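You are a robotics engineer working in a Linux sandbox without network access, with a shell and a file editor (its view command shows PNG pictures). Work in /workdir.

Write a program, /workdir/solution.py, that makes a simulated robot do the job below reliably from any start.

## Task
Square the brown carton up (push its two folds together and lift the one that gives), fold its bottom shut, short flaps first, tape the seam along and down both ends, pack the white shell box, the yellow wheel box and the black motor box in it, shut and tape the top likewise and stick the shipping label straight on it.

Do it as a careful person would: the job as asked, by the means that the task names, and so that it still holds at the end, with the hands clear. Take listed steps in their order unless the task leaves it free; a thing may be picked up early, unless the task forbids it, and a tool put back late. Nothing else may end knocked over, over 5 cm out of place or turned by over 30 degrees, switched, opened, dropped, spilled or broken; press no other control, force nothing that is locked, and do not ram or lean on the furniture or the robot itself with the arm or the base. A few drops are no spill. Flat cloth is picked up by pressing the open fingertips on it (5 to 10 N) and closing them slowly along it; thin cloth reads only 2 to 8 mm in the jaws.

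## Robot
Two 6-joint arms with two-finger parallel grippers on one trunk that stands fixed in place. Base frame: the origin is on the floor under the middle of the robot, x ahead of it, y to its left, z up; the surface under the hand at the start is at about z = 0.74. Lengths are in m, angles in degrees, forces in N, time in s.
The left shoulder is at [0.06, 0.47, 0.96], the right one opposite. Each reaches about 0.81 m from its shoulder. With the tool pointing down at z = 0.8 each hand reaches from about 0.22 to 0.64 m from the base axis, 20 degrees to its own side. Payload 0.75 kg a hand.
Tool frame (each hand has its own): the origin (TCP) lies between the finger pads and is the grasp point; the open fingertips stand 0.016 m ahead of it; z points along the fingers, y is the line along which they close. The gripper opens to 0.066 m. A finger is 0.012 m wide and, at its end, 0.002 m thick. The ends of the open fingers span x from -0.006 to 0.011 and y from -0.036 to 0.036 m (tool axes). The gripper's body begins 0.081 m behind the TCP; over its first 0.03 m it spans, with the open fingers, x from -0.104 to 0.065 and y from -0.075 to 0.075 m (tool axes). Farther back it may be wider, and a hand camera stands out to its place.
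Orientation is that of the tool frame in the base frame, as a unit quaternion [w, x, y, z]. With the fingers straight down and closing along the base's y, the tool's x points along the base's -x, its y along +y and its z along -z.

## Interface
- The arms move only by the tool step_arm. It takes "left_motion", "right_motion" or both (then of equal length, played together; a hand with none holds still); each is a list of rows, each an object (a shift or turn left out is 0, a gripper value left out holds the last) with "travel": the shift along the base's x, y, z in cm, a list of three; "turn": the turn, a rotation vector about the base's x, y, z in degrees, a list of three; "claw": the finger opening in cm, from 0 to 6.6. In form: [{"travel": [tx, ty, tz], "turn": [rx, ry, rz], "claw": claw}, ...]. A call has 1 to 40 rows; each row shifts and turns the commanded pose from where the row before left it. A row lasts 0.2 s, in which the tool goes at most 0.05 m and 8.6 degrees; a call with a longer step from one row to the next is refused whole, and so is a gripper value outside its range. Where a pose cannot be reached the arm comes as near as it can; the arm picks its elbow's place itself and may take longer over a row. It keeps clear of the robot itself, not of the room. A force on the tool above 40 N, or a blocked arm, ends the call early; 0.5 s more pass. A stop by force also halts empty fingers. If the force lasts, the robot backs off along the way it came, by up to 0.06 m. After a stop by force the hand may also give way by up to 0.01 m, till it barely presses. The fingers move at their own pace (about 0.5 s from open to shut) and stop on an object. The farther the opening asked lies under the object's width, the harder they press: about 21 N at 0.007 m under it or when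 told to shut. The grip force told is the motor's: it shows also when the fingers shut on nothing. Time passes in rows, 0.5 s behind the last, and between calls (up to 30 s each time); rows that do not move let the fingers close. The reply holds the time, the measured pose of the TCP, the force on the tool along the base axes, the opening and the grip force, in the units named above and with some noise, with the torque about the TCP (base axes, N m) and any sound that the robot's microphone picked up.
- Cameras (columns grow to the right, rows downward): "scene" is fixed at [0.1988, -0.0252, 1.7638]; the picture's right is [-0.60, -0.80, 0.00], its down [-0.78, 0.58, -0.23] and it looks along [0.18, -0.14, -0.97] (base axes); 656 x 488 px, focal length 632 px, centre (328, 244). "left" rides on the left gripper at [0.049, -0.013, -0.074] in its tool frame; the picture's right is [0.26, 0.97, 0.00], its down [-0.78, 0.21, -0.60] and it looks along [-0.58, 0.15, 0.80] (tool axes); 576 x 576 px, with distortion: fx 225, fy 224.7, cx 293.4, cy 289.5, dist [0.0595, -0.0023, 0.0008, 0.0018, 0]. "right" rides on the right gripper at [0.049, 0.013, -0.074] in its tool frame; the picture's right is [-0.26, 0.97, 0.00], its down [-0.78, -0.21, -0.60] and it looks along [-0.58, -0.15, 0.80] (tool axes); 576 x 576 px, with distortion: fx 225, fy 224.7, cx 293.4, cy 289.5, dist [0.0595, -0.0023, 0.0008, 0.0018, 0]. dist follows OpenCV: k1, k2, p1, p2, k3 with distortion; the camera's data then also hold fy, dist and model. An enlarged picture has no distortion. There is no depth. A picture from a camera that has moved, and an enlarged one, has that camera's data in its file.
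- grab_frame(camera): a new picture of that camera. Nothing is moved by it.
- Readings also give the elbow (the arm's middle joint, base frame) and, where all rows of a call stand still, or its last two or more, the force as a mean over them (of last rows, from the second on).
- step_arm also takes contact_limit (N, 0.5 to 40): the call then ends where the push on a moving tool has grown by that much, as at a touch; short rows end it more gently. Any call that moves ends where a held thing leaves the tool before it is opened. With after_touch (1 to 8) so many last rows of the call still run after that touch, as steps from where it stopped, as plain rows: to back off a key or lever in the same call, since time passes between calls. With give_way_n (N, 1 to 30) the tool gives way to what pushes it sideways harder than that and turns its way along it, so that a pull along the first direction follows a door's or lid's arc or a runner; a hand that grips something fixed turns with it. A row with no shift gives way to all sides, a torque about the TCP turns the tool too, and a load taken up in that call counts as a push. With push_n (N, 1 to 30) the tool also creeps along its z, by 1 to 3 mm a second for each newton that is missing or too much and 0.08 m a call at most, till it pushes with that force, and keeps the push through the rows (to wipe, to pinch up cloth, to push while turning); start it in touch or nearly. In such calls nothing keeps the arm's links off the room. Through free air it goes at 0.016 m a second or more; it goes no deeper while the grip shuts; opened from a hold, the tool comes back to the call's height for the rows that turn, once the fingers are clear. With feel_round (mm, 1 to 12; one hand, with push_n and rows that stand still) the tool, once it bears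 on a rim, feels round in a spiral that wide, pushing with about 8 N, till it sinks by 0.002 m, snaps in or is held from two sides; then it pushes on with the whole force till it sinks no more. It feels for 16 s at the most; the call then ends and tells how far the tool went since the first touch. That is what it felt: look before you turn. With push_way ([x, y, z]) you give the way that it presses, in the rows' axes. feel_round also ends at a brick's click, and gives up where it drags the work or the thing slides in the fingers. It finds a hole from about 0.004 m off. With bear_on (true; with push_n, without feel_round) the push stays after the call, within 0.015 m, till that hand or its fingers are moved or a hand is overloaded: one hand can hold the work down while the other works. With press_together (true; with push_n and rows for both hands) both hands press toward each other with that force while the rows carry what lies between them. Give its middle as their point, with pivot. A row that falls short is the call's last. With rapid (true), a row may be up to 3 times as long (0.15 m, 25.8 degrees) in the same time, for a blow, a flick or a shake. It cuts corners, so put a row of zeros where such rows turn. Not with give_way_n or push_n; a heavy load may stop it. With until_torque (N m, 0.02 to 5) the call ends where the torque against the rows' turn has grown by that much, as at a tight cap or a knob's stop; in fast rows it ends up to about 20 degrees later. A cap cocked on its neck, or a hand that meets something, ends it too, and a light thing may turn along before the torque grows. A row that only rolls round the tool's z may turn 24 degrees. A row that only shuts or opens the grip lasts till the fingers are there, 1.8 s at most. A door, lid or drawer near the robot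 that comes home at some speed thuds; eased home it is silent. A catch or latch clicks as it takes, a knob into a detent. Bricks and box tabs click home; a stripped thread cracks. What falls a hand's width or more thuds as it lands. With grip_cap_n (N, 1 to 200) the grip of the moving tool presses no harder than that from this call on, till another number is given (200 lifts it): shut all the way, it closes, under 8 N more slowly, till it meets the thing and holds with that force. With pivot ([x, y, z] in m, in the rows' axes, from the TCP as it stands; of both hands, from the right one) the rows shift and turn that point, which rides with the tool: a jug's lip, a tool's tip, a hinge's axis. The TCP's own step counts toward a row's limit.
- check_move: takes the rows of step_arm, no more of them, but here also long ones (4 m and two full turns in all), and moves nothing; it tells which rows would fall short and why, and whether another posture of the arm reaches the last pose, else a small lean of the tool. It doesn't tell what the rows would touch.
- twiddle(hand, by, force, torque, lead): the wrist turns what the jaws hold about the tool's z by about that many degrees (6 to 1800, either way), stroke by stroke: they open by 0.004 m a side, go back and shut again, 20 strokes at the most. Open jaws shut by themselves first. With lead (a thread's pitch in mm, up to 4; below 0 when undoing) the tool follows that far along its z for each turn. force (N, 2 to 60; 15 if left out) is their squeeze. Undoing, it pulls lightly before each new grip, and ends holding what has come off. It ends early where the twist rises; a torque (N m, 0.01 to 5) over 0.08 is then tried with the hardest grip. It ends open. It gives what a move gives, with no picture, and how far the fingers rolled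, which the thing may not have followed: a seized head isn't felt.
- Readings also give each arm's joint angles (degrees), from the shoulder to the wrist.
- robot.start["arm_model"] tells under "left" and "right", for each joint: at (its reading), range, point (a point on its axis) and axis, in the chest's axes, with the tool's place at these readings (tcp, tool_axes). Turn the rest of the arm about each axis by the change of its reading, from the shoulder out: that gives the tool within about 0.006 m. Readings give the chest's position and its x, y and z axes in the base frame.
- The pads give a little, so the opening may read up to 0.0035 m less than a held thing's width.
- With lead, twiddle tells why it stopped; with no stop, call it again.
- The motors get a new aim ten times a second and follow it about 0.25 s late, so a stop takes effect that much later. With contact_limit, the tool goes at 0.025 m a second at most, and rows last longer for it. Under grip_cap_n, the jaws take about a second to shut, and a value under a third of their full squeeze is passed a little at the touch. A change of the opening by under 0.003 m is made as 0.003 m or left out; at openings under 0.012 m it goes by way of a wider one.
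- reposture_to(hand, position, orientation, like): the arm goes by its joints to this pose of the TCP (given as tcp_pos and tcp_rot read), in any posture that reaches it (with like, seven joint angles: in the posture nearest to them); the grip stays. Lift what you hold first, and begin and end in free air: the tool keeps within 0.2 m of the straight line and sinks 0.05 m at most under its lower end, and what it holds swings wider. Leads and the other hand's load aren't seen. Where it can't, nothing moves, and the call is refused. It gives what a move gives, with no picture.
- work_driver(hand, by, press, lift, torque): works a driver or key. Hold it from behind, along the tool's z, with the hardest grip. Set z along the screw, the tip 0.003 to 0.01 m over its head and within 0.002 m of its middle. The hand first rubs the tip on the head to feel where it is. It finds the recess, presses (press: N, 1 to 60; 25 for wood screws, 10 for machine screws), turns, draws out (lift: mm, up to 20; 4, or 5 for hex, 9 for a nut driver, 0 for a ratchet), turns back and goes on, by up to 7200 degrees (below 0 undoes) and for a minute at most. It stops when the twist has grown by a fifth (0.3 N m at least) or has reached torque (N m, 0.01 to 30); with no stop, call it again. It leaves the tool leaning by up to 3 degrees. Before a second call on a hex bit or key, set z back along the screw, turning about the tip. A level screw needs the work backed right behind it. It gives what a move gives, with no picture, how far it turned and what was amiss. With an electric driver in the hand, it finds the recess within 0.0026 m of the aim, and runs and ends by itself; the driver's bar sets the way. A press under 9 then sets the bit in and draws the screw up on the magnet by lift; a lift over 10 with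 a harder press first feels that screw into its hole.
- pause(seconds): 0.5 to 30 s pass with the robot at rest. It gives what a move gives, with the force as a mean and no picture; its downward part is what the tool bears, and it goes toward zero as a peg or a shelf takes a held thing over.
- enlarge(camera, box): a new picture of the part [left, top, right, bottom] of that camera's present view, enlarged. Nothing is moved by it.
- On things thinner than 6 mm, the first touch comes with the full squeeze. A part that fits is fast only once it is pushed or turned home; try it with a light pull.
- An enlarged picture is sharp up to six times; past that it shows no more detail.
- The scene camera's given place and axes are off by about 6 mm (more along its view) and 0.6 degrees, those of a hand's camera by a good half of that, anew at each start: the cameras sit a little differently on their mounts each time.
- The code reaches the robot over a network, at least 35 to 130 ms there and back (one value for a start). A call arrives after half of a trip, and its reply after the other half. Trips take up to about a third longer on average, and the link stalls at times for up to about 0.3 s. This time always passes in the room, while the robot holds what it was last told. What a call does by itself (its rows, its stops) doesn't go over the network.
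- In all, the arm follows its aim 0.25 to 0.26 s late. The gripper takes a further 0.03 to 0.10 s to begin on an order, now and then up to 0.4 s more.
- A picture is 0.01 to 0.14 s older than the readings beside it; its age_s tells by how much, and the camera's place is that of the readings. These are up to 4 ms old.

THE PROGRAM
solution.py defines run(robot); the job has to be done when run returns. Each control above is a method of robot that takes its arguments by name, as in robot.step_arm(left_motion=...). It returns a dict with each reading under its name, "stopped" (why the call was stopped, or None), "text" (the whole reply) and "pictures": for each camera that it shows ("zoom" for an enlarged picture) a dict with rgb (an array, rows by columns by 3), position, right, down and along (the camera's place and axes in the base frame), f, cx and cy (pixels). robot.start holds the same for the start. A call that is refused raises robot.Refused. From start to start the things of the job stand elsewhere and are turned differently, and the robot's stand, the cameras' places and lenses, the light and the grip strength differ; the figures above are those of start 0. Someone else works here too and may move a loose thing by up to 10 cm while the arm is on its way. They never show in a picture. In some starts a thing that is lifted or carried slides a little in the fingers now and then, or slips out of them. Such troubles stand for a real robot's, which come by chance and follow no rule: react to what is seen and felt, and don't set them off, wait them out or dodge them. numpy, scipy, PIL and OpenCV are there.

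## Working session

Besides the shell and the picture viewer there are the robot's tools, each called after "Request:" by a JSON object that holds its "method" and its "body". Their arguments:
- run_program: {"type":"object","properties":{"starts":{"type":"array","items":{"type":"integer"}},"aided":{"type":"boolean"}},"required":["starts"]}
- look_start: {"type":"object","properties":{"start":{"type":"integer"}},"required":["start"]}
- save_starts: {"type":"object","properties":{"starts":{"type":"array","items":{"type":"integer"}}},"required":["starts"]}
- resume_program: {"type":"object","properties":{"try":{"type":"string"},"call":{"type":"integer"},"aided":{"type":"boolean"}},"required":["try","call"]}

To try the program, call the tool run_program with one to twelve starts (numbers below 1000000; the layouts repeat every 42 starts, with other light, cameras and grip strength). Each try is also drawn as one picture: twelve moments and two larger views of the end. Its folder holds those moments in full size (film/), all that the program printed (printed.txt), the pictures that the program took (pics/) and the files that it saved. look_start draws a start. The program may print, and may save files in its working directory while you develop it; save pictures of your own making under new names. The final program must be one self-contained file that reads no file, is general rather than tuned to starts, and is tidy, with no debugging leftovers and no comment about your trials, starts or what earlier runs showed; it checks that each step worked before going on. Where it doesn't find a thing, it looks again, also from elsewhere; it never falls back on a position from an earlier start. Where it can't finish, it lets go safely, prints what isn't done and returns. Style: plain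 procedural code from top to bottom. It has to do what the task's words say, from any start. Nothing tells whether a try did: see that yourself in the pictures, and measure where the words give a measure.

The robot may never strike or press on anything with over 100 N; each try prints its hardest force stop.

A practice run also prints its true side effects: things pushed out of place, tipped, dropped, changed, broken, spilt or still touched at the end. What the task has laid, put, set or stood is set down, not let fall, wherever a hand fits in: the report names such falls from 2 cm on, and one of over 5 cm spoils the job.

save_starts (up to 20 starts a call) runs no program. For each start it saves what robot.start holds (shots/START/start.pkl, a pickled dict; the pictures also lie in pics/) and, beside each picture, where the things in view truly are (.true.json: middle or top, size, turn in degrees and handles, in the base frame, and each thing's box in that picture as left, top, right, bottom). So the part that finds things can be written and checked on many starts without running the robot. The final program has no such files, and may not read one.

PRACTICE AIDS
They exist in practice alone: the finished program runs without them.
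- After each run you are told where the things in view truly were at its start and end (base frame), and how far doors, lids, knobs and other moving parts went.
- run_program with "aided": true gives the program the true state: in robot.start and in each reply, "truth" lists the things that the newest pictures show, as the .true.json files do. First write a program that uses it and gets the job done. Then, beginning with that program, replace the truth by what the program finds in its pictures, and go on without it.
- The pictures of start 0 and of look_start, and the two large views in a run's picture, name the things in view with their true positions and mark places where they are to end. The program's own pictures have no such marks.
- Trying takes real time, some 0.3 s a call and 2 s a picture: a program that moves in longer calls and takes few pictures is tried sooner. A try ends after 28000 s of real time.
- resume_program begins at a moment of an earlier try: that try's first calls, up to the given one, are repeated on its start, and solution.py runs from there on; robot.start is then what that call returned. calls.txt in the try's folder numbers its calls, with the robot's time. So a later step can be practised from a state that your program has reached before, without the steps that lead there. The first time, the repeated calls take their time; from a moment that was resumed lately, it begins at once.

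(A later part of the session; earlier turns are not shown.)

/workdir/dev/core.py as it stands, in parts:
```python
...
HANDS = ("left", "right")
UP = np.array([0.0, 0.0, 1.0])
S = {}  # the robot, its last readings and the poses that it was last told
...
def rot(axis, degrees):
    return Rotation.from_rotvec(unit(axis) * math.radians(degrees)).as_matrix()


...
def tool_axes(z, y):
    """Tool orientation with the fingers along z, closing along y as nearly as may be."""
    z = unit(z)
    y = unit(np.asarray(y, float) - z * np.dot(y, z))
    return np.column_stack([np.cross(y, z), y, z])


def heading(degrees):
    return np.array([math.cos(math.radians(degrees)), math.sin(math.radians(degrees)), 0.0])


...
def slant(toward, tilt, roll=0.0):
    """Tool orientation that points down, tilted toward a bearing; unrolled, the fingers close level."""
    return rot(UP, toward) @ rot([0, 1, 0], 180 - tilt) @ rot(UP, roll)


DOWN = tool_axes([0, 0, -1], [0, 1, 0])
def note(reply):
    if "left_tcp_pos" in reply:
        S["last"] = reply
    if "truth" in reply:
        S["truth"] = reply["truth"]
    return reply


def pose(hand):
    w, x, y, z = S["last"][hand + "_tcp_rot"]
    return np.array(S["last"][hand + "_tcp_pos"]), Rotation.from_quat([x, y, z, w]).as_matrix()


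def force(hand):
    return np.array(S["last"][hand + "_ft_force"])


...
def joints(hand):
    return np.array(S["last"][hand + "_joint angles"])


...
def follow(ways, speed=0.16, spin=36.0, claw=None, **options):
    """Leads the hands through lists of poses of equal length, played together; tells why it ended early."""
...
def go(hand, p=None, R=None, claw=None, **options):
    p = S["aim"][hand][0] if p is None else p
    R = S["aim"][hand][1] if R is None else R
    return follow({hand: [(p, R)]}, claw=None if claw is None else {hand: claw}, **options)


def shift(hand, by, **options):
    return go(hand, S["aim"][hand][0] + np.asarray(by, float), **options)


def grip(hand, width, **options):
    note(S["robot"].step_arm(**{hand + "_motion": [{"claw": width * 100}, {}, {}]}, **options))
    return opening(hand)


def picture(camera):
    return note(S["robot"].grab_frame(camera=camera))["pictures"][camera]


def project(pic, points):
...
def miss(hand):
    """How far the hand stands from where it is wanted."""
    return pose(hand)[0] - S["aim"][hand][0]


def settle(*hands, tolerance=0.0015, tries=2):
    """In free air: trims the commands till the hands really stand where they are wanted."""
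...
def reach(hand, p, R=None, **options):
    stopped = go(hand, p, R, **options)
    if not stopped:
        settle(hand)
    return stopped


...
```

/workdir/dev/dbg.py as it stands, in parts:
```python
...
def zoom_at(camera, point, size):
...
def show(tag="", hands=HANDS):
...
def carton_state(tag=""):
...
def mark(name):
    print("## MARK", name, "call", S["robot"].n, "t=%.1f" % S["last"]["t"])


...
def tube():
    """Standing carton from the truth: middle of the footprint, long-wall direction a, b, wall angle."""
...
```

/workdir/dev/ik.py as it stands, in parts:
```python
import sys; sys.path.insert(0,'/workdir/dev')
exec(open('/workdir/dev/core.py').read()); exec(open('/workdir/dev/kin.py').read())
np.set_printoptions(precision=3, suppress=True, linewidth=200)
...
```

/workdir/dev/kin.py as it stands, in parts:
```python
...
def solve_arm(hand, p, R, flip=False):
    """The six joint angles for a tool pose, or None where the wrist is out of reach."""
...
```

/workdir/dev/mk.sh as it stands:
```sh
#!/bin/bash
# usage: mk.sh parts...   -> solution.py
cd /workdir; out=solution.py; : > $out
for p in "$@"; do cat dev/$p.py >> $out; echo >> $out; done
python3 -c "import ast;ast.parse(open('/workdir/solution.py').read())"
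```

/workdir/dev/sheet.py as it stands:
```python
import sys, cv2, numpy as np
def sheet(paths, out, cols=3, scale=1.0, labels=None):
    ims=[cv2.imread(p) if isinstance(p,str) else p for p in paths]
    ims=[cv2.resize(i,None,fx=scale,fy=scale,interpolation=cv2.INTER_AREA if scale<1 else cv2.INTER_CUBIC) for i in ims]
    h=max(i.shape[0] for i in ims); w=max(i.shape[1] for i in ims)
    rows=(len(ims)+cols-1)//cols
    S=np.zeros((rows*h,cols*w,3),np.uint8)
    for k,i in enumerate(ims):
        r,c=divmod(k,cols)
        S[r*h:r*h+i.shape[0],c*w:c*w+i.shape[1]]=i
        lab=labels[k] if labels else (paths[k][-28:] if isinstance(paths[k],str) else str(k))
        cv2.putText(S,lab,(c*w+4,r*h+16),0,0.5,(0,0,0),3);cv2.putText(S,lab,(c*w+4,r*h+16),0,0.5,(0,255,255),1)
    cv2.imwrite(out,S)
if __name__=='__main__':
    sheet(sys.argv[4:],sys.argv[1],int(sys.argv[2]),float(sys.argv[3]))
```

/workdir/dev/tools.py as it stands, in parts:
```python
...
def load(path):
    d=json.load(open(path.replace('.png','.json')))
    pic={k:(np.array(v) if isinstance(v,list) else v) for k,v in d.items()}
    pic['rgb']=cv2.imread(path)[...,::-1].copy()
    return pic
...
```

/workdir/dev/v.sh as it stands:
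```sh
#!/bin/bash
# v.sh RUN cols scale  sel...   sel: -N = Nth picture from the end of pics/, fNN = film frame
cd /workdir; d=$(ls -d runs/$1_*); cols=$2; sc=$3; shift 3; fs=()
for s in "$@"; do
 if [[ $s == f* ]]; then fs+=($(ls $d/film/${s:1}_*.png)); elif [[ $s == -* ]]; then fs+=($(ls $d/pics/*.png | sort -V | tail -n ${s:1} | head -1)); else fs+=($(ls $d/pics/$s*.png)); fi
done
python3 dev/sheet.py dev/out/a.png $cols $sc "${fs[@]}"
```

Request:
{"method": "run_program", "body": {"starts": [31], "aided": true}}

```text
start 31: the program ran to its end; ended at 101 s after 60 calls; force stops 3, the hardest at 42 N; side effects: none; picture: runs/036_start31/film.png
truly, at the start (base frame, m): brown carton middle [0.342, -0.055, 0.742], turned -103.0 degrees; white shell box middle [0.509, 0.133, 0.774], turned -6.0 degrees; brown carton inside top [0.299, -0.045, 0.818], turned -103.0 degrees; yellow wheel box middle [0.314, 0.252, 0.755], turned -10.0 degrees; black motor box middle [0.267, 0.345, 0.758], turned -62.0 degrees; shipping label middle [0.466, 0.273, 0.815], turned -83.0 degrees; brown carton left wall middle [0.35, -0.02, 0.748], turned to 2.0 degrees (shut 90.0, open 0.0); brown carton left top flap middle [0.433, -0.039, 0.748], turned to 0.0 degrees (shut 90.0, open 0.0); brown carton front top flap middle [0.429, -0.074, 0.742], turned to 0.0 degrees (shut 90.0, open 0.0); brown carton left bottom flap middle [0.267, -0.002, 0.748], turned to 0.0 degrees (shut 90.0, open 0.0); brown carton front bottom flap middle [0.256, -0.035, 0.742], turned to 0.0 degrees (shut 90.0, open 0.0); brown carton back wall middle [0.31, -0.201, 0.751], turned to 178.0 degrees (shut 90.0, open 0.0); brown carton back top flap middle [0.396, -0.22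, 0.751], turned to 0.0 degrees (shut 90.0, open 0.0); brown carton back bottom flap middle [0.223, -0.182, 0.751], turned to 0.0 degrees (shut 90.0, open 0.0); label feeder middle [0.504, 0.278, 0.777], turned -83.0 degrees; red tape gun middle [0.389, -0.399, 0.769], turned 7.0 degrees
truly, at the end (base frame, m): white shell box middle [0.509, 0.133, 0.774], turned -6.0 degrees; brown carton inside top [0.31, -0.095, 0.818], turned -75.0 degrees; yellow wheel box middle [0.314, 0.252, 0.755], turned -10.0 degrees; black motor box middle [0.267, 0.345, 0.758], turned -62.0 degrees; shipping label middle [0.466, 0.273, 0.815], turned -83.0 degrees; brown carton back wall middle [0.393, -0.228, 0.751], turned to 178.0 degrees (shut 90.0, open 0.0); brown carton back bottom flap middle [0.307, -0.252, 0.751], turned to -0.1 degrees (shut 90.0, open 0.0); brown carton back top flap middle [0.478, -0.205, 0.751], turned to -0.4 degrees (shut 90.0, open 0.0); brown carton front bottom flap middle [0.268, -0.107, 0.742], turned to 0.9 degrees (shut 90.0, open 0.0); brown carton left wall middle [0.344, -0.05, 0.748], turned to 2.0 degrees (shut 90.0, open 0.0); brown carton left bottom flap middle [0.262, -0.072, 0.749], turned to -0.5 degrees (shut 90.0, open 0.0); brown carton front top flap middle [0.439, -0.06, 0.742], turned to 0.2 degrees (shut 90.0, open 0.0); brown carton left top flap middle [0.426, -0.028, 0.748], turned to 0.2 degrees (shut 90.0, open 0.0); red tape gun middle [0.38, -0.438, 0.769], turned -6.0 degrees; label feeder middle [0.504, 0.278, 0.777], turned -83.0 degrees; carton leaflet middle [0.731, 0.141, 0.873], turned -82.0 degrees
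truly, parts that move: brown carton left wall turns from 90 (shut) to 0 (open) degrees: 2 at the start, 2 to 11.4 on the way, 2 at the end; brown carton left top flap turns from 90 (shut) to 0 (open) degrees: 0 at the start, 0 to 0.2 on the way, 0.2 at the end; brown carton front top flap turns from 90 (shut) to 0 (open) degrees: 0 at the start, 0 to 0.2 on the way, 0.2 at the end; brown carton left bottom flap turns from 90 (shut) to 0 (open) degrees: 0 at the start, -1 to 0 on the way, -0.5 at the end; brown carton front bottom flap turns from 90 (shut) to 0 (open) degrees: 0 at the start, 0 to 1.5 on the way, 0.9 at the end; brown carton back wall turns from 90 (shut) to 0 (open) degrees: 178 at the start, 168.6 to 178 on the way, 178 at the end; brown carton back top flap turns from 90 (shut) to 0 (open) degrees: 0 at the start, -0.4 to 0 on the way, -0.4 at the end; brown carton back bottom flap turns from 90 (shut) to 0 (open) degrees: 0 at the start, -0.1 to 0 on the way, -0.1 at the end
 0.5  0.5] [0. 0. 0.] [ 0.311 -0.18   0.811]
   hand [-0. 49.  3.] carton [0. 0. 0.] -102.0 F [-0.3 -0.7 -0.9] miss [-0. -1.  3.]
   hand [  0. -23.  -0.] carton [0. 0. 0.] -102.0 F [-0.6 -2.1 -1.6] miss [ 0. -3. -0.]
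  !! call 19 right hand out of reach, approached as far as the arm can: row 1 (row 1: the arm can't take that pose from this posture; short by 0.013 m and 0.0 degrees)
  !! call 20 right hand out of reach, approached as far as the arm can: row 1 (row 1: the arm can't take that pose from this posture; short by 0.033 m and 1.0 degrees)
tilt45 roll90 press [-8.  -9.2 26.9] [12. 10. 27.] [ 0.32  -0.175  0.769]
   hand [ 3. 50.  1.] carton [13. 44.  0.] -107.0 F [-0.6 -9.4 17.9] miss [15. 10. 27.]
   hand [ -2. -13.   0.] carton [-4. -7.  1.] -101.0 F [ 0.1  4.2 13.3] miss [11. 17. 27.]
hold           t=49.3 | l p=[ 0.37  -0.017  0.766] e=[ 15 -20  53] r=[-4.8 -3.5 -0.9] F=[-7.9 14.4 31.3] o=0.0657 
  !! call 31 right hand out of reach, approached as far as the arm can: row 4 (row 4: joint 6 at its end (1 is at the shoulder); short by 0.008 m and 8.0 degrees)
  !! call 32 right hand out of reach, approached as far as the arm can: row 4 (row 4: joint 6 at its end (1 is at the shoulder); short by 0.007 m and 0.0 degrees)
  !! call 34 stopped in row 7 (right hand): the force on the tool passed its limit at 40 N (the readings are from after the stop); the commanded pose is now the measured one
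vertical press [ 1.7 -0.2  3. ] [0. 0. 0.] [ 0.34  -0.174  0.773]
   hand [ 3. 51.  7.] carton [0. 0. 0.] -104.0 F [ 0.1 -1.2 -0.3] miss [3. 1. 7.]
   hand [  2. -19.   5.] carton [0. 0. 0.] -104.0 F [-0.2 -1.1 -0.8] miss [2. 1. 5.]
tilt55 press [-2.5 -1.  29.3] [19. 12. 34.] [ 0.343 -0.185  0.774]
   hand [-2. 52.  1.] carton [0. 0. 0.] -104.0 F [ 0.1  2.1 23.3] miss [17. 14. 34.]
   hand [ -1. -19.  -1.] carton [0. 0. 0.] -104.0 F [-0.2  1.1 38.5] miss [18. 13. 33.]
tilt45 roll90 press [-11.8 -13.8  35.8] [12.  9. 27.] [ 0.337 -0.186  0.769]
  !! call 51 stopped in row 6 (right hand): the force on the tool passed its limit at 40 N (the readings are from after the stop); the commanded pose is now the measured one
   hand [ 5. 19.  1.] carton [ 9. 18.  0.] -106.0 F [ 4.9  6.3 -3.1] miss [0. 0. 0.]
   hand [  6. -50.   5.] carton [  9. -50.   3.] -105.0 F [-0.1 -1.  -0.9] miss [0. 1. 4.]
  !! call 56 right hand out of reach, approached as far as the arm can: row 3 (row 3: joint 6 at its end (1 is at the shoulder); short by 0.009 m and 3.0 degrees)
## END call 60
```

```bash
cd /workdir; cut -c1-230 runs/036_*/printed.txt | head -12; dev/v.sh 036 2 1 -2 -1
```

```text
sync           t=2.9 | l p=[0.33 0.2  0.98] e=[0 0 0] r=[ 0.2 -0.1 -0.1] F=[ 0.9 -0.8  2.8] o=0.0659 | r p=[ 0.33  -0.278  0.97 ] e=[ -1   2 -10] r=[-1.   1.6 -0.1] F=[4.3 4.8 0.2] o=0.0659 
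free           t=4.2 | l p=[0.302 0.249 0.929] e=[ 2 -1 -1] r=[-0.1 -0.2  0. ] F=[ 4.2 -5.   0.7] o=0.0000 | r p=[ 0.312 -0.201  0.901] e=[ 2 -1  1] r=[ 0.2 -0.2 -0.1] F=[-3.5 -4.2  0.7] o=0.0000 
  !! call 8 stopped in row 5 (right hand): the force on the tool passed its limit at 42 N (the readings are from after the stop); the commanded pose is now the measured one
vertical press [ 2.3  1.2 -0.2] [0. 0. 0.] [ 0.313 -0.179  0.769]
   hand [ 3. 53.  8.] carton [ 0.  0. -4.] -102.0 F [-2.3  0.3 -0.4] miss [3. 3. 8.]
   hand [ -0. -19.   6.] carton [ 0.  0. -4.] -102.0 F [ 0.4 -1.4 -0.9] miss [-0.  1.  6.]
  !! call 13 right hand out of reach, approached as far as the arm can: row 6 (row 6: the arm can't take that pose from this posture; short by 0.006 m and 2.0 degrees)
  !! call 16 right hand out of reach, approached as far as the arm can: row 1 (row 1: the arm can't take that pose from this posture; short by 0.008 m and 1.0 degrees)
tilt55 press [-1.   0.5  0.5] [0. 0. 0.] [ 0.311 -0.18   0.811]
   hand [-0. 49.  3.] carton [0. 0. 0.] -102.0 F [-0.3 -0.7 -0.9] miss [-0. -1.  3.]
   hand [  0. -23.  -0.] carton [0. 0. 0.] -102.0 F [-0.6 -2.1 -1.6] miss [ 0. -3. -0.]
  !! call 19 right hand out of reach, approached as far as the arm can: row 1 (row 1: the arm can't take that pose from this posture; short by 0.013 m and 0.0 degrees)
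```

View /workdir/dev/out/a.png

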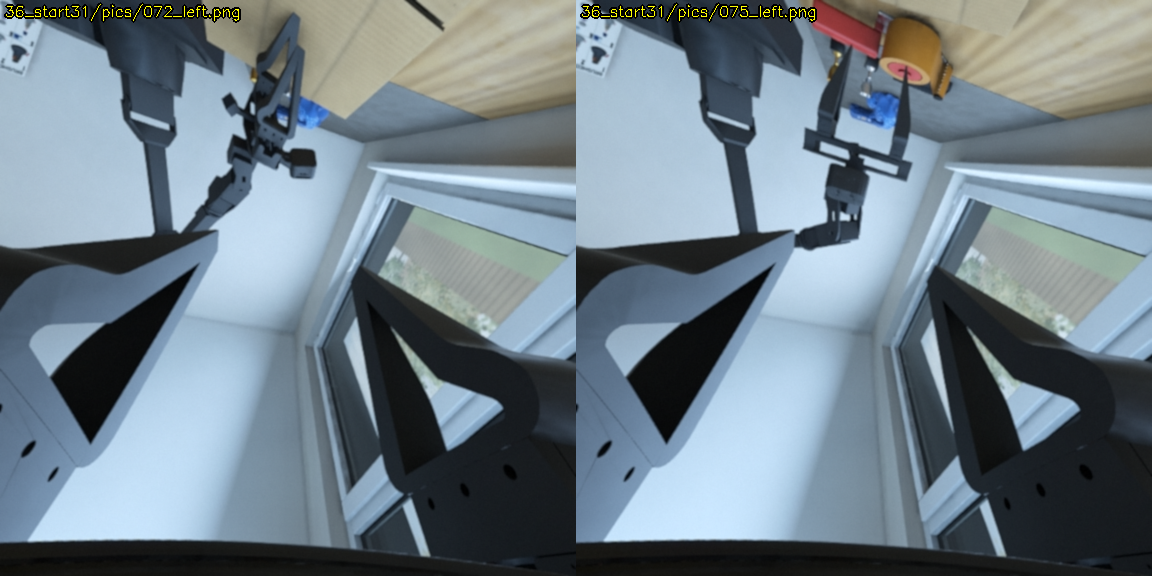

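```bash
cd /workdir
cat > dev/x.py <<'E'
def sync(h,p,R):
    q=solve_arm(h,p,R); q0=joints(h)[[0,1,3,4,5,6]]
    w=Rotation.from_matrix(R).as_quat()
    note(S["robot"].reposture_to(hand=h,position=[float(v) for v in p],orientation=[float(v) for v in (w[3],w[0],w[1],w[2])]))
    S["aim"][h]=S["told"][h]=(np.array(p),R); S["trim"][h]=np.zeros(3); S["bent"][h]=q; S["rub"][h]=np.sign(q-q0)
def body():
    sync("left",np.array([0.36,0.22,1.03]),slant(-90,53,180) if 0 else slant(-90,127)); sync("right",np.array([0.36,-0.12,0.95]),DOWN); show("sync")
    out=[]
    for R,w in ((DOWN,0.066),(tool_axes([0,0,-1],[1,0,0]),0.066),(tool_axes([0,0,-1],[1,0,0]),0.0)):
        go("right",[0.36,-0.12,0.95],R,claw=w); grip("right",w)
        go("left",[0.36,0.2,1.04],slant(-90,53))
        z=zoom_at("left",pose("right")[0]+0.08*UP,0.3); out.append((z,pose("right")))
    pickle.dump(out,open("hand.pkl","wb"))
E
sed -i 's/slant(-90,53,180) if 0 else slant(-90,127)/slant(-90,53)/' dev/x.py; dev/mk.sh core kin dbg x
cat > /tmp/h.py <<'E'
import pickle,glob
exec(open('/workdir/dev/core.py').read())
out=pickle.load(open(sorted(glob.glob('/workdir/runs/*/hand.pkl'))[-1],'rb')); ims=[]
for k,(z,(p,R)) in enumerate(out):
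    ax=R[:,0] if k==0 else R[:,1]
    u,v=np.meshgrid(np.arange(-130,130,0.5),np.arange(-180,40,0.5))
    P=p+u[...,None]*ax/1000+v[...,None]*R[:,2]/1000
    px=project(z,P).astype(np.float32); im=cv2.remap(z['rgb'][...,::-1].copy(),px[...,0],px[...,1],cv2.INTER_CUBIC)
    im=(255*(im/255.)**0.6).astype(np.uint8)
    for a in range(-120,130,20): cv2.line(im,((a+130)*2,0),((a+130)*2,440),(0,200,255) if a else (0,0,255),1); cv2.putText(im,str(a),((a+130)*2-12,435),0,0.35,(0,0,255))
    for a in range(-180,40,20): cv2.line(im,(0,(a+180)*2),(520,(a+180)*2),(0,200,255) if a else (0,0,255),1); cv2.putText(im,str(a),(0,(a+180)*2-2),0,0.35,(0,0,255))
    ims.append(im)
cv2.imwrite('/workdir/dev/out/a.png',np.hstack(ims))
E
```

```text
(no output)
```

Request:
{"method": "run_program", "body": {"starts": [31], "aided": true}}

```text
start 31: the program ran to its end; ended at 15 s after 14 calls; force stops 0; side effects: none; picture: runs/037_start31/film.png
truly, at the start (base frame, m): brown carton middle [0.342, -0.055, 0.742], turned -103.0 degrees; white shell box middle [0.509, 0.133, 0.774], turned -6.0 degrees; brown carton inside top [0.299, -0.045, 0.818], turned -103.0 degrees; yellow wheel box middle [0.314, 0.252, 0.755], turned -10.0 degrees; black motor box middle [0.267, 0.345, 0.758], turned -62.0 degrees; shipping label middle [0.466, 0.273, 0.815], turned -83.0 degrees; brown carton left wall middle [0.35, -0.02, 0.748], turned to 2.0 degrees (shut 90.0, open 0.0); brown carton left top flap middle [0.433, -0.039, 0.748], turned to 0.0 degrees (shut 90.0, open 0.0); brown carton front top flap middle [0.429, -0.074, 0.742], turned to 0.0 degrees (shut 90.0, open 0.0); brown carton left bottom flap middle [0.267, -0.002, 0.748], turned to 0.0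 degrees (shut 90.0, open 0.0); brown carton front bottom flap middle [0.256, -0.035, 0.742], turned to 0.0 degrees (shut 90.0, open 0.0); brown carton back wall middle [0.31, -0.201, 0.751], turned to 178.0 degrees (shut 90.0, open 0.0); brown carton back top flap middle [0.396, -0.22, 0.751], turned to 0.0 degrees (shut 90.0, open 0.0); brown carton back bottom flap middle [0.223, -0.182, 0.751], turned to 0.0 degrees (shut 90.0, open 0.0); label feeder middle [0.504, 0.278, 0.777], turned -83.0 degrees; red tape gun middle [0.389, -0.399, 0.769], turned 7.0 degrees
truly, at the end (base frame, m): brown carton middle [0.342, -0.055, 0.742], turned -103.0 degrees; white shell box middle [0.509, 0.133, 0.774], turned -6.0 degrees; brown carton inside top [0.299, -0.045, 0.818], turned -103.0 degrees; yellow wheel box middle [0.314, 0.252, 0.755], turned -10.0 degrees; black motor box middle [0.267, 0.345, 0.758], turned -62.0 degrees; shipping label middle [0.466, 0.273, 0.815], turned -83.0 degrees; brown carton back wall middle [0.31, -0.201, 0.751], turned to 178.0 degrees (shut 90.0, open 0.0); brown carton back top flap middle [0.396, -0.22, 0.751], turned to 0.0 degrees (shut 90.0, open 0.0); brown carton front top flap middle [0.429, -0.074, 0.742], turned to 0.0 degrees (shut 90.0, open 0.0); brown carton left wall middle [0.35, -0.02, 0.748], turned to 2.0 degrees (shut 90.0, open 0.0); brown carton left top flap middle [0.433, -0.039, 0.748], turned to 0.0 degrees (shut 90.0, open 0.0); brown carton back bottom flap middle [0.223, -0.182, 0.751], turned to 0.0 degrees (shut 90.0, open 0.0); brown carton front bottom flap middle [0.256, -0.035, 0.742], turned to 0.0 degrees (shut 90.0, open 0.0); brown carton left bottom flap middle [0.267, -0.002, 0.748], turned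 to 0.0 degrees (shut 90.0, open 0.0); label feeder middle [0.504, 0.278, 0.777], turned -83.0 degrees; red tape gun middle [0.389, -0.399, 0.769], turned 7.0 degrees
truly, parts that move: brown carton left wall turns from 90 (shut) to 0 (open) degrees: 2 at the start, 2 to 2 on the way, 2 at the end; brown carton left top flap turns from 90 (shut) to 0 (open) degrees: 0 at the start, 0 to 0 on the way, 0 at the end; brown carton front top flap turns from 90 (shut) to 0 (open) degrees: 0 at the start, 0 to 0 on the way, 0 at the end; brown carton left bottom flap turns from 90 (shut) to 0 (open) degrees: 0 at the start, 0 to 0 on the way, 0 at the end; brown carton front bottom flap turns from 90 (shut) to 0 (open) degrees: 0 at the start, 0 to 0 on the way, 0 at the end; brown carton back wall turns from 90 (shut) to 0 (open) degrees: 178 at the start, 178 to 178 on the way, 178 at the end; brown carton back top flap turns from 90 (shut) to 0 (open) degrees: 0 at the start, 0 to 0 on the way, 0 at the end; brown carton back bottom flap turns from 90 (shut) to 0 (open) degrees: 0 at the start, 0 to 0 on the way, 0 at the end
sync           t=3.5 | l p=[0.361 0.22  1.019] e=[  1   0 -11] r=[ 1.   1.8 -0.1] F=[ 6.4 -2.2  0.3] o=0.0659 | r p=[ 0.358 -0.119  0.931] e=[ -2   1 -19] r=[-1.8  1.7 -0.2] F=[6.3 6.5 0.1] o=0.0659 
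## END call 14
```

```bash
cd /workdir; python3 /tmp/h.py
```

```text
(no output)
```

View /workdir/dev/out/a.png

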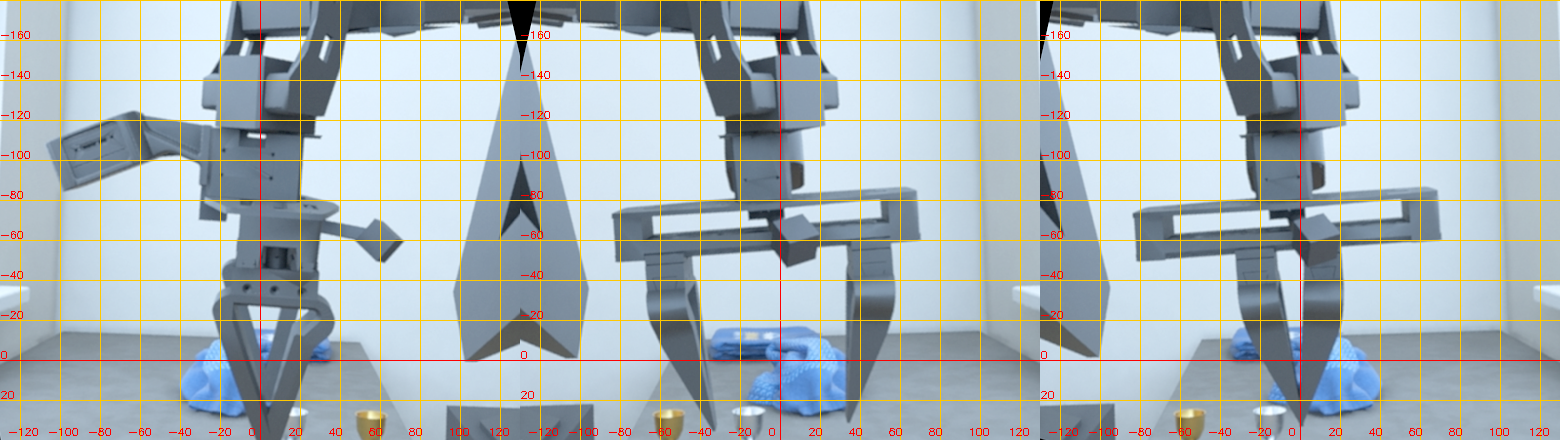

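```bash
cd /workdir
cat > dev/close.py <<'E'


def fingertip(tip, R, side, width):
    """The tool pose that puts the tip of the finger on the given side at a point."""
    outward = R[:, 1] * np.sign(R[:, 1] @ side)
    return np.asarray(tip) - 0.016 * R[:, 2] - (width / 2 + 0.001) * outward, R


def leaning(out, tilt, camera):
    """Fingers one behind the other along out, the hand leaning outward, its camera on the given side."""
    z = -out * math.sin(math.radians(tilt)) - UP * math.cos(math.radians(tilt))
    R = tool_axes(z, out)
    return R if R[:, 0] @ camera > 0 else tool_axes(z, -out)


def flap_way(hinge, out, R, width, angles, radius=0.054, lead=0.008):
    """Poses in which the outer finger's pad folds a flap in by these angles."""
    way = []
    for angle in angles:
        s, c = math.sin(math.radians(angle)), math.cos(math.radians(angle))
        depth = lead * np.clip(angle / 25, 0, 1) - 0.002
        way.append(fingertip(hinge + radius * (UP * c - out * s) - depth * (UP * s + out * c), R, out, width))
    return way


def lifted(place, by):
    return place[0] + by, place[1]
E
cat > dev/x.py <<'E'
RESUME=104
SIDE={"left":-1,"right":1}
def st(t,hands=HANDS): 
    print("%-10s"%t," ".join("%s miss=%s F=%s"%(h[0],(miss(h)*1000).round(),force(h).round()) for h in hands),end=""); carton_state()
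def body():
    picture("scene")
    m,a,b,th=tube()
    follow({h:[(S["aim"][h][0]+0.05*UP+SIDE[h]*0.02*a,S["aim"][h][1]),(S["aim"][h][0]+0.10*UP+SIDE[h]*0.06*a,S["aim"][h][1])] for h in HANDS})
    reach("left",[0.33,0.18,1.05],slant(-50,45)); 
    R=tool_axes(-UP,-b); p=m-0.0735*b+0.98*UP
    follow({"right":[(p+0.05*UP,R)]},claw={"right":0.04}); settle("right"); go("right",p); grip("right",0.0)
    M=np.array([0.38,-0.10,0]); b2=heading(58)
    shift("right",[0,0,0.012]); go("right",M-0.0735*b2+0.992*UP,tool_axes(-UP,-b2),spin=25,speed=0.08); shift("right",[0,0,-0.014]); grip("right",0.04)
    go("right",M-0.09*b2+1.07*UP); picture("scene"); mark("turned")
    m,X,Y,th=tube(); rim=m+0.917*UP
    out={"left":-X,"right":X}; R={"left":leaning(-X,35,-Y),"right":leaning(X,28,Y)}
    def short(h,angs): return flap_way(rim+0.108*out[h]+(0.02*Y if h=="left" else -0.0*Y),out[h],R[h],0.04,angs)
    follow({h:[lifted(short(h,[35])[0],0.08*UP)] for h in HANDS},claw={h:0.04 for h in HANDS}); settle(*HANDS); st("above")
    follow({h:short(h,(35,50,65,80,98)) for h in HANDS},speed=0.08); st("shorts"); picture("scene"); mark("shorts")
    tipL=rim-0.0545*X+0.02*Y-0.014*UP
    RB=leaning(X,28,Y); RB=rot(RB[:,1]*np.sign(RB[:,1]@X),12)@RB
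    print("lean",RB[:,2]@Y)
    def hold(dx,dz): return fingertip(rim+(-0.0525+dx)*X-0.018*Y+dz*UP,RB,-X,0.066)
    follow({"left":[fingertip(tipL,leaning(-X,45,-Y),-X,0.04)],"right":[lifted(S["aim"]["right"],0.07*UP+0.02*X)]}); st("r off")
    follow({"right":[hold(0.03,0.08)]},claw={"right":0.066}); 
    follow({"right":[hold(0.02,0.035)]},speed=0.08); st("r 1")
    follow({"right":[hold(0.005,0.012)]},speed=0.08); st("r 2")
    follow({"right":[hold(0.0,-0.012)]},speed=0.08); st("r 3"); picture("scene"); picture("left")
    RL=leaning(Y,45,X)
    def long(angs): return flap_way(rim+0.072*Y-0.055*X,Y,RL,0.035,angs,radius=0.058)
    follow({"left":[lifted(S["aim"]["left"],0.07*UP-0.05*X),lifted(S["aim"]["left"],0.13*UP-0.06*X+0.04*Y)]}); st("l off"); mark("held")
    follow({"left":[lifted(long([-15])[0],0.06*UP)]},claw={"left":0.035}); settle("left"); follow({"left":long([-15])}); st("l ready")
    for angs in ((0,15),(30,),(45,)):
        follow({"left":long(angs)},speed=0.06); st("long %d"%angs[-1])
    picture("scene"); picture("right")
E
dev/mk.sh core kin close dbg x
```

```text
(no output)
```

Request:
{"method": "resume_program", "body": {"try": "runs/033_start31", "call": 104, "aided": true}}

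```text
start 31: the program ran to its end; ended at 313 s after 33 calls; force stops 0; side effects: none; picture: runs/038_start31/film.png
truly, at the start (base frame, m): brown carton middle [0.342, -0.055, 0.742], turned -103.0 degrees; white shell box middle [0.509, 0.133, 0.774], turned -6.0 degrees; brown carton inside top [0.299, -0.045, 0.818], turned -103.0 degrees; yellow wheel box middle [0.314, 0.252, 0.755], turned -10.0 degrees; black motor box middle [0.267, 0.345, 0.758], turned -62.0 degrees; shipping label middle [0.466, 0.273, 0.815], turned -83.0 degrees; brown carton left wall middle [0.35, -0.02, 0.748], turned to 2.0 degrees (shut 90.0, open 0.0); brown carton left top flap middle [0.433, -0.039, 0.748], turned to 0.0 degrees (shut 90.0, open 0.0); brown carton front top flap middle [0.429, -0.074, 0.742], turned to 0.0 degrees (shut 90.0, open 0.0); brown carton left bottom flap middle [0.267, -0.002, 0.748], turned to 0.0 degrees (shut 90.0, open 0.0); brown carton front bottom flap middle [0.256, -0.035, 0.742], turned to 0.0 degrees (shut 90.0, open 0.0); brown carton back wall middle [0.31, -0.201, 0.751], turned to 178.0 degrees (shut 90.0, open 0.0); brown carton back top flap middle [0.396, -0.22, 0.751], turned to 0.0 degrees (shut 90.0, open 0.0); brown carton back bottom flap middle [0.223, -0.182, 0.751], turned to 0.0 degrees (shut 90.0, open 0.0); label feeder middle [0.504, 0.278, 0.777], turned -83.0 degrees; red tape gun middle [0.389, -0.399, 0.769], turned 7.0 degrees
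truly, at the end (base frame, m): brown carton middle [0.336, -0.174, 0.866], turned -28.0 degrees; white shell box middle [0.565, 0.133, 0.774], turned -10.0 degrees; brown carton inside top [0.372, -0.106, 0.911], turned -28.0 degrees; yellow wheel box middle [0.314, 0.252, 0.755], turned -10.0 degrees; black motor box middle [0.267, 0.345, 0.758], turned -62.0 degrees; shipping label middle [0.466, 0.273, 0.815], turned -83.0 degrees; brown carton back bottom flap middle [0.416, -0.041, 0.955], turned to -1.4 degrees (shut 90.0, open 0.0); brown carton front bottom flap middle [0.336, -0.174, 0.955], turned to -1.1 degrees (shut 90.0, open 0.0); brown carton left bottom flap middle [0.304, -0.071, 0.936], turned to 53.8 degrees (shut 90.0, open 0.0); brown carton right bottom flap middle [0.445, -0.143, 0.931], turned to 63.0 degrees (shut 90.0, open 0.0); brown carton back wall middle [0.416, -0.042, 0.866], turned to 93.2 degrees (shut 90.0, open 0.0); brown carton left wall middle [0.277, -0.055, 0.866], turned to 86.8 degrees (shut 90.0, open 0.0); brown carton right wall middle [0.475, -0.16, 0.866], turned to 86.8 degrees (shut 90.0, open 0.0); brown carton back top flap middle [0.416, -0.042, 0.778], turned to -0.3 degrees (shut 90.0, open 0.0); brown carton left top flap middle [0.277, -0.055, 0.782], turned to -1.1 degrees (shut 90.0, open 0.0); brown carton right top flap middle [0.474, -0.161, 0.782], turned to -0.0 degrees (shut 90.0, open 0.0)
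truly, parts that move: brown carton left wall turns from 90 (shut) to 0 (open) degrees: 2 at the start, 2 to 87.5 on the way, 86.8 at the end; brown carton left top flap turns from 90 (shut) to 0 (open) degrees: 0 at the start, -1.1 to 0 on the way, -1.1 at the end; brown carton front top flap turns from 90 (shut) to 0 (open) degrees: 0 at the start, 0 to 1.7 on the way, 1.7 at the end; brown carton left bottom flap turns from 90 (shut) to 0 (open) degrees: 0 at the start, 0 to 85 on the way, 53.8 at the end; brown carton front bottom flap turns from 90 (shut) to 0 (open) degrees: 0 at the start, -2.4 to 1.1 on the way, -1.1 at the end; brown carton back wall turns from 90 (shut) to 0 (open) degrees: 178 at the start, 92.5 to 178 on the way, 93.2 at the end; brown carton back top flap turns from 90 (shut) to 0 (open) degrees: 0 at the start, -0.3 to 0.8 on the way, -0.3 at the end; brown carton back bottom flap turns from 90 (shut) to 0 (open) degrees: 0 at the start, -1.5 to 0 on the way, -1.4 at the end
m and 2.0 degrees)
r 2        l miss=[ 0. -2. -0.] F=[-2.  7.  3.] r miss=[0. 0. 0.] F=[8. 4. 4.]     c=[0.337, -0.173, 0.866] yaw=-29.0 tilt=90 bW=92.6 bb=-1.4 bt=-0.3 fb=-1.1 ft=1.7 lW=87.4 lb=85.0 lt=-1.1 rW=87.4 rb=63.1
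  !! call 127 right hand out of reach, approached as far as the arm can: row 1 (row 1: joint 6 at its end (1 is at the shoulder); short by 0.005 m and 2.0 degrees)
r 3        l miss=[ 0. -2. -0.] F=[-3.  7.  2.] r miss=[0. 0. 0.] F=[11.  6.  6.]     c=[0.337, -0.173, 0.866] yaw=-29.0 tilt=90 bW=92.6 bb=-1.4 bt=-0.3 fb=-1.1 ft=1.7 lW=87.4 lb=85.0 lt=-1.1 rW=87.4 rb=63.1
l off      l miss=[ 1. -7.  4.] F=[ 2. -6. -1.] r miss=[-0.  0.  0.] F=[8. 6. 6.]     c=[0.336, -0.174, 0.866] yaw=-28.0 tilt=90 bW=93.2 bb=-1.4 bt=-0.3 fb=-1.1 lW=86.8 lb=53.8 lt=-1.1 rW=86.8 rb=63.0 rt=-0.0
## MARK held call 130 t=307.0
  !! call 131 left hand out of reach, approached as far as the arm can: row 12 (row 12: joint 6 at its end (1 is at the shoulder); short by 0.002 m and 4.0 degrees)
  !! call 132 left hand out of reach, approached as far as the arm can: row 1 (row 1: joint 6 at its end (1 is at the shoulder); short by 0.009 m and 3.0 degrees)
l ready    l miss=[0. 0. 0.] F=[  7. -10.   5.] r miss=[-1.  1. -1.] F=[10.  7.  6.]     c=[0.336, -0.174, 0.866] yaw=-28.0 tilt=90 bW=93.2 bb=-1.4 bt=-0.3 fb=-1.1 lW=86.8 lb=53.8 lt=-1.1 rW=86.8 rb=63.0 rt=-0.0
  !! call 133 left hand out of reach, approached as far as the arm can: row 1 (row 1: joint 6 at its end (1 is at the shoulder); short by 0.01 m and 3.0 degrees)
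long 15    l miss=[0. 0. 0.] F=[  8. -10.   5.] r miss=[-1.  1. -0.] F=[8. 5. 4.]     c=[0.336, -0.174, 0.866] yaw=-28.0 tilt=90 bW=93.2 bb=-1.4 bt=-0.3 fb=-1.1 lW=86.8 lb=53.8 lt=-1.1 rW=86.8 rb=63.0 rt=-0.0
  !! call 134 left hand out of reach, approached as far as the arm can: row 1 (row 1: joint 6 at its end (1 is at the shoulder); short by 0.011 m and 2.0 degrees)
long 30    l miss=[0. 0. 0.] F=[ 8. -9.  4.] r miss=[-1.  1. -0.] F=[8. 5. 3.]     c=[0.336, -0.174, 0.866] yaw=-28.0 tilt=90 bW=93.2 bb=-1.4 bt=-0.3 fb=-1.1 lW=86.8 lb=53.8 lt=-1.1 rW=86.8 rb=63.0 rt=-0.0
  !! call 135 left hand out of reach, approached as far as the arm can: row 1 (row 1: joint 6 at its end (1 is at the shoulder); short by 0.011 m and 1.0 degrees)
long 45    l miss=[0. 0. 0.] F=[ 7. -9.  4.] r miss=[-1.  1. -0.] F=[9. 5. 4.]     c=[0.336, -0.174, 0.866] yaw=-28.0 tilt=90 bW=93.2 bb=-1.4 bt=-0.3 fb=-1.1 lW=86.8 lb=53.8 lt=-1.1 rW=86.8 rb=63.0 rt=-0.0
## END call 137
```

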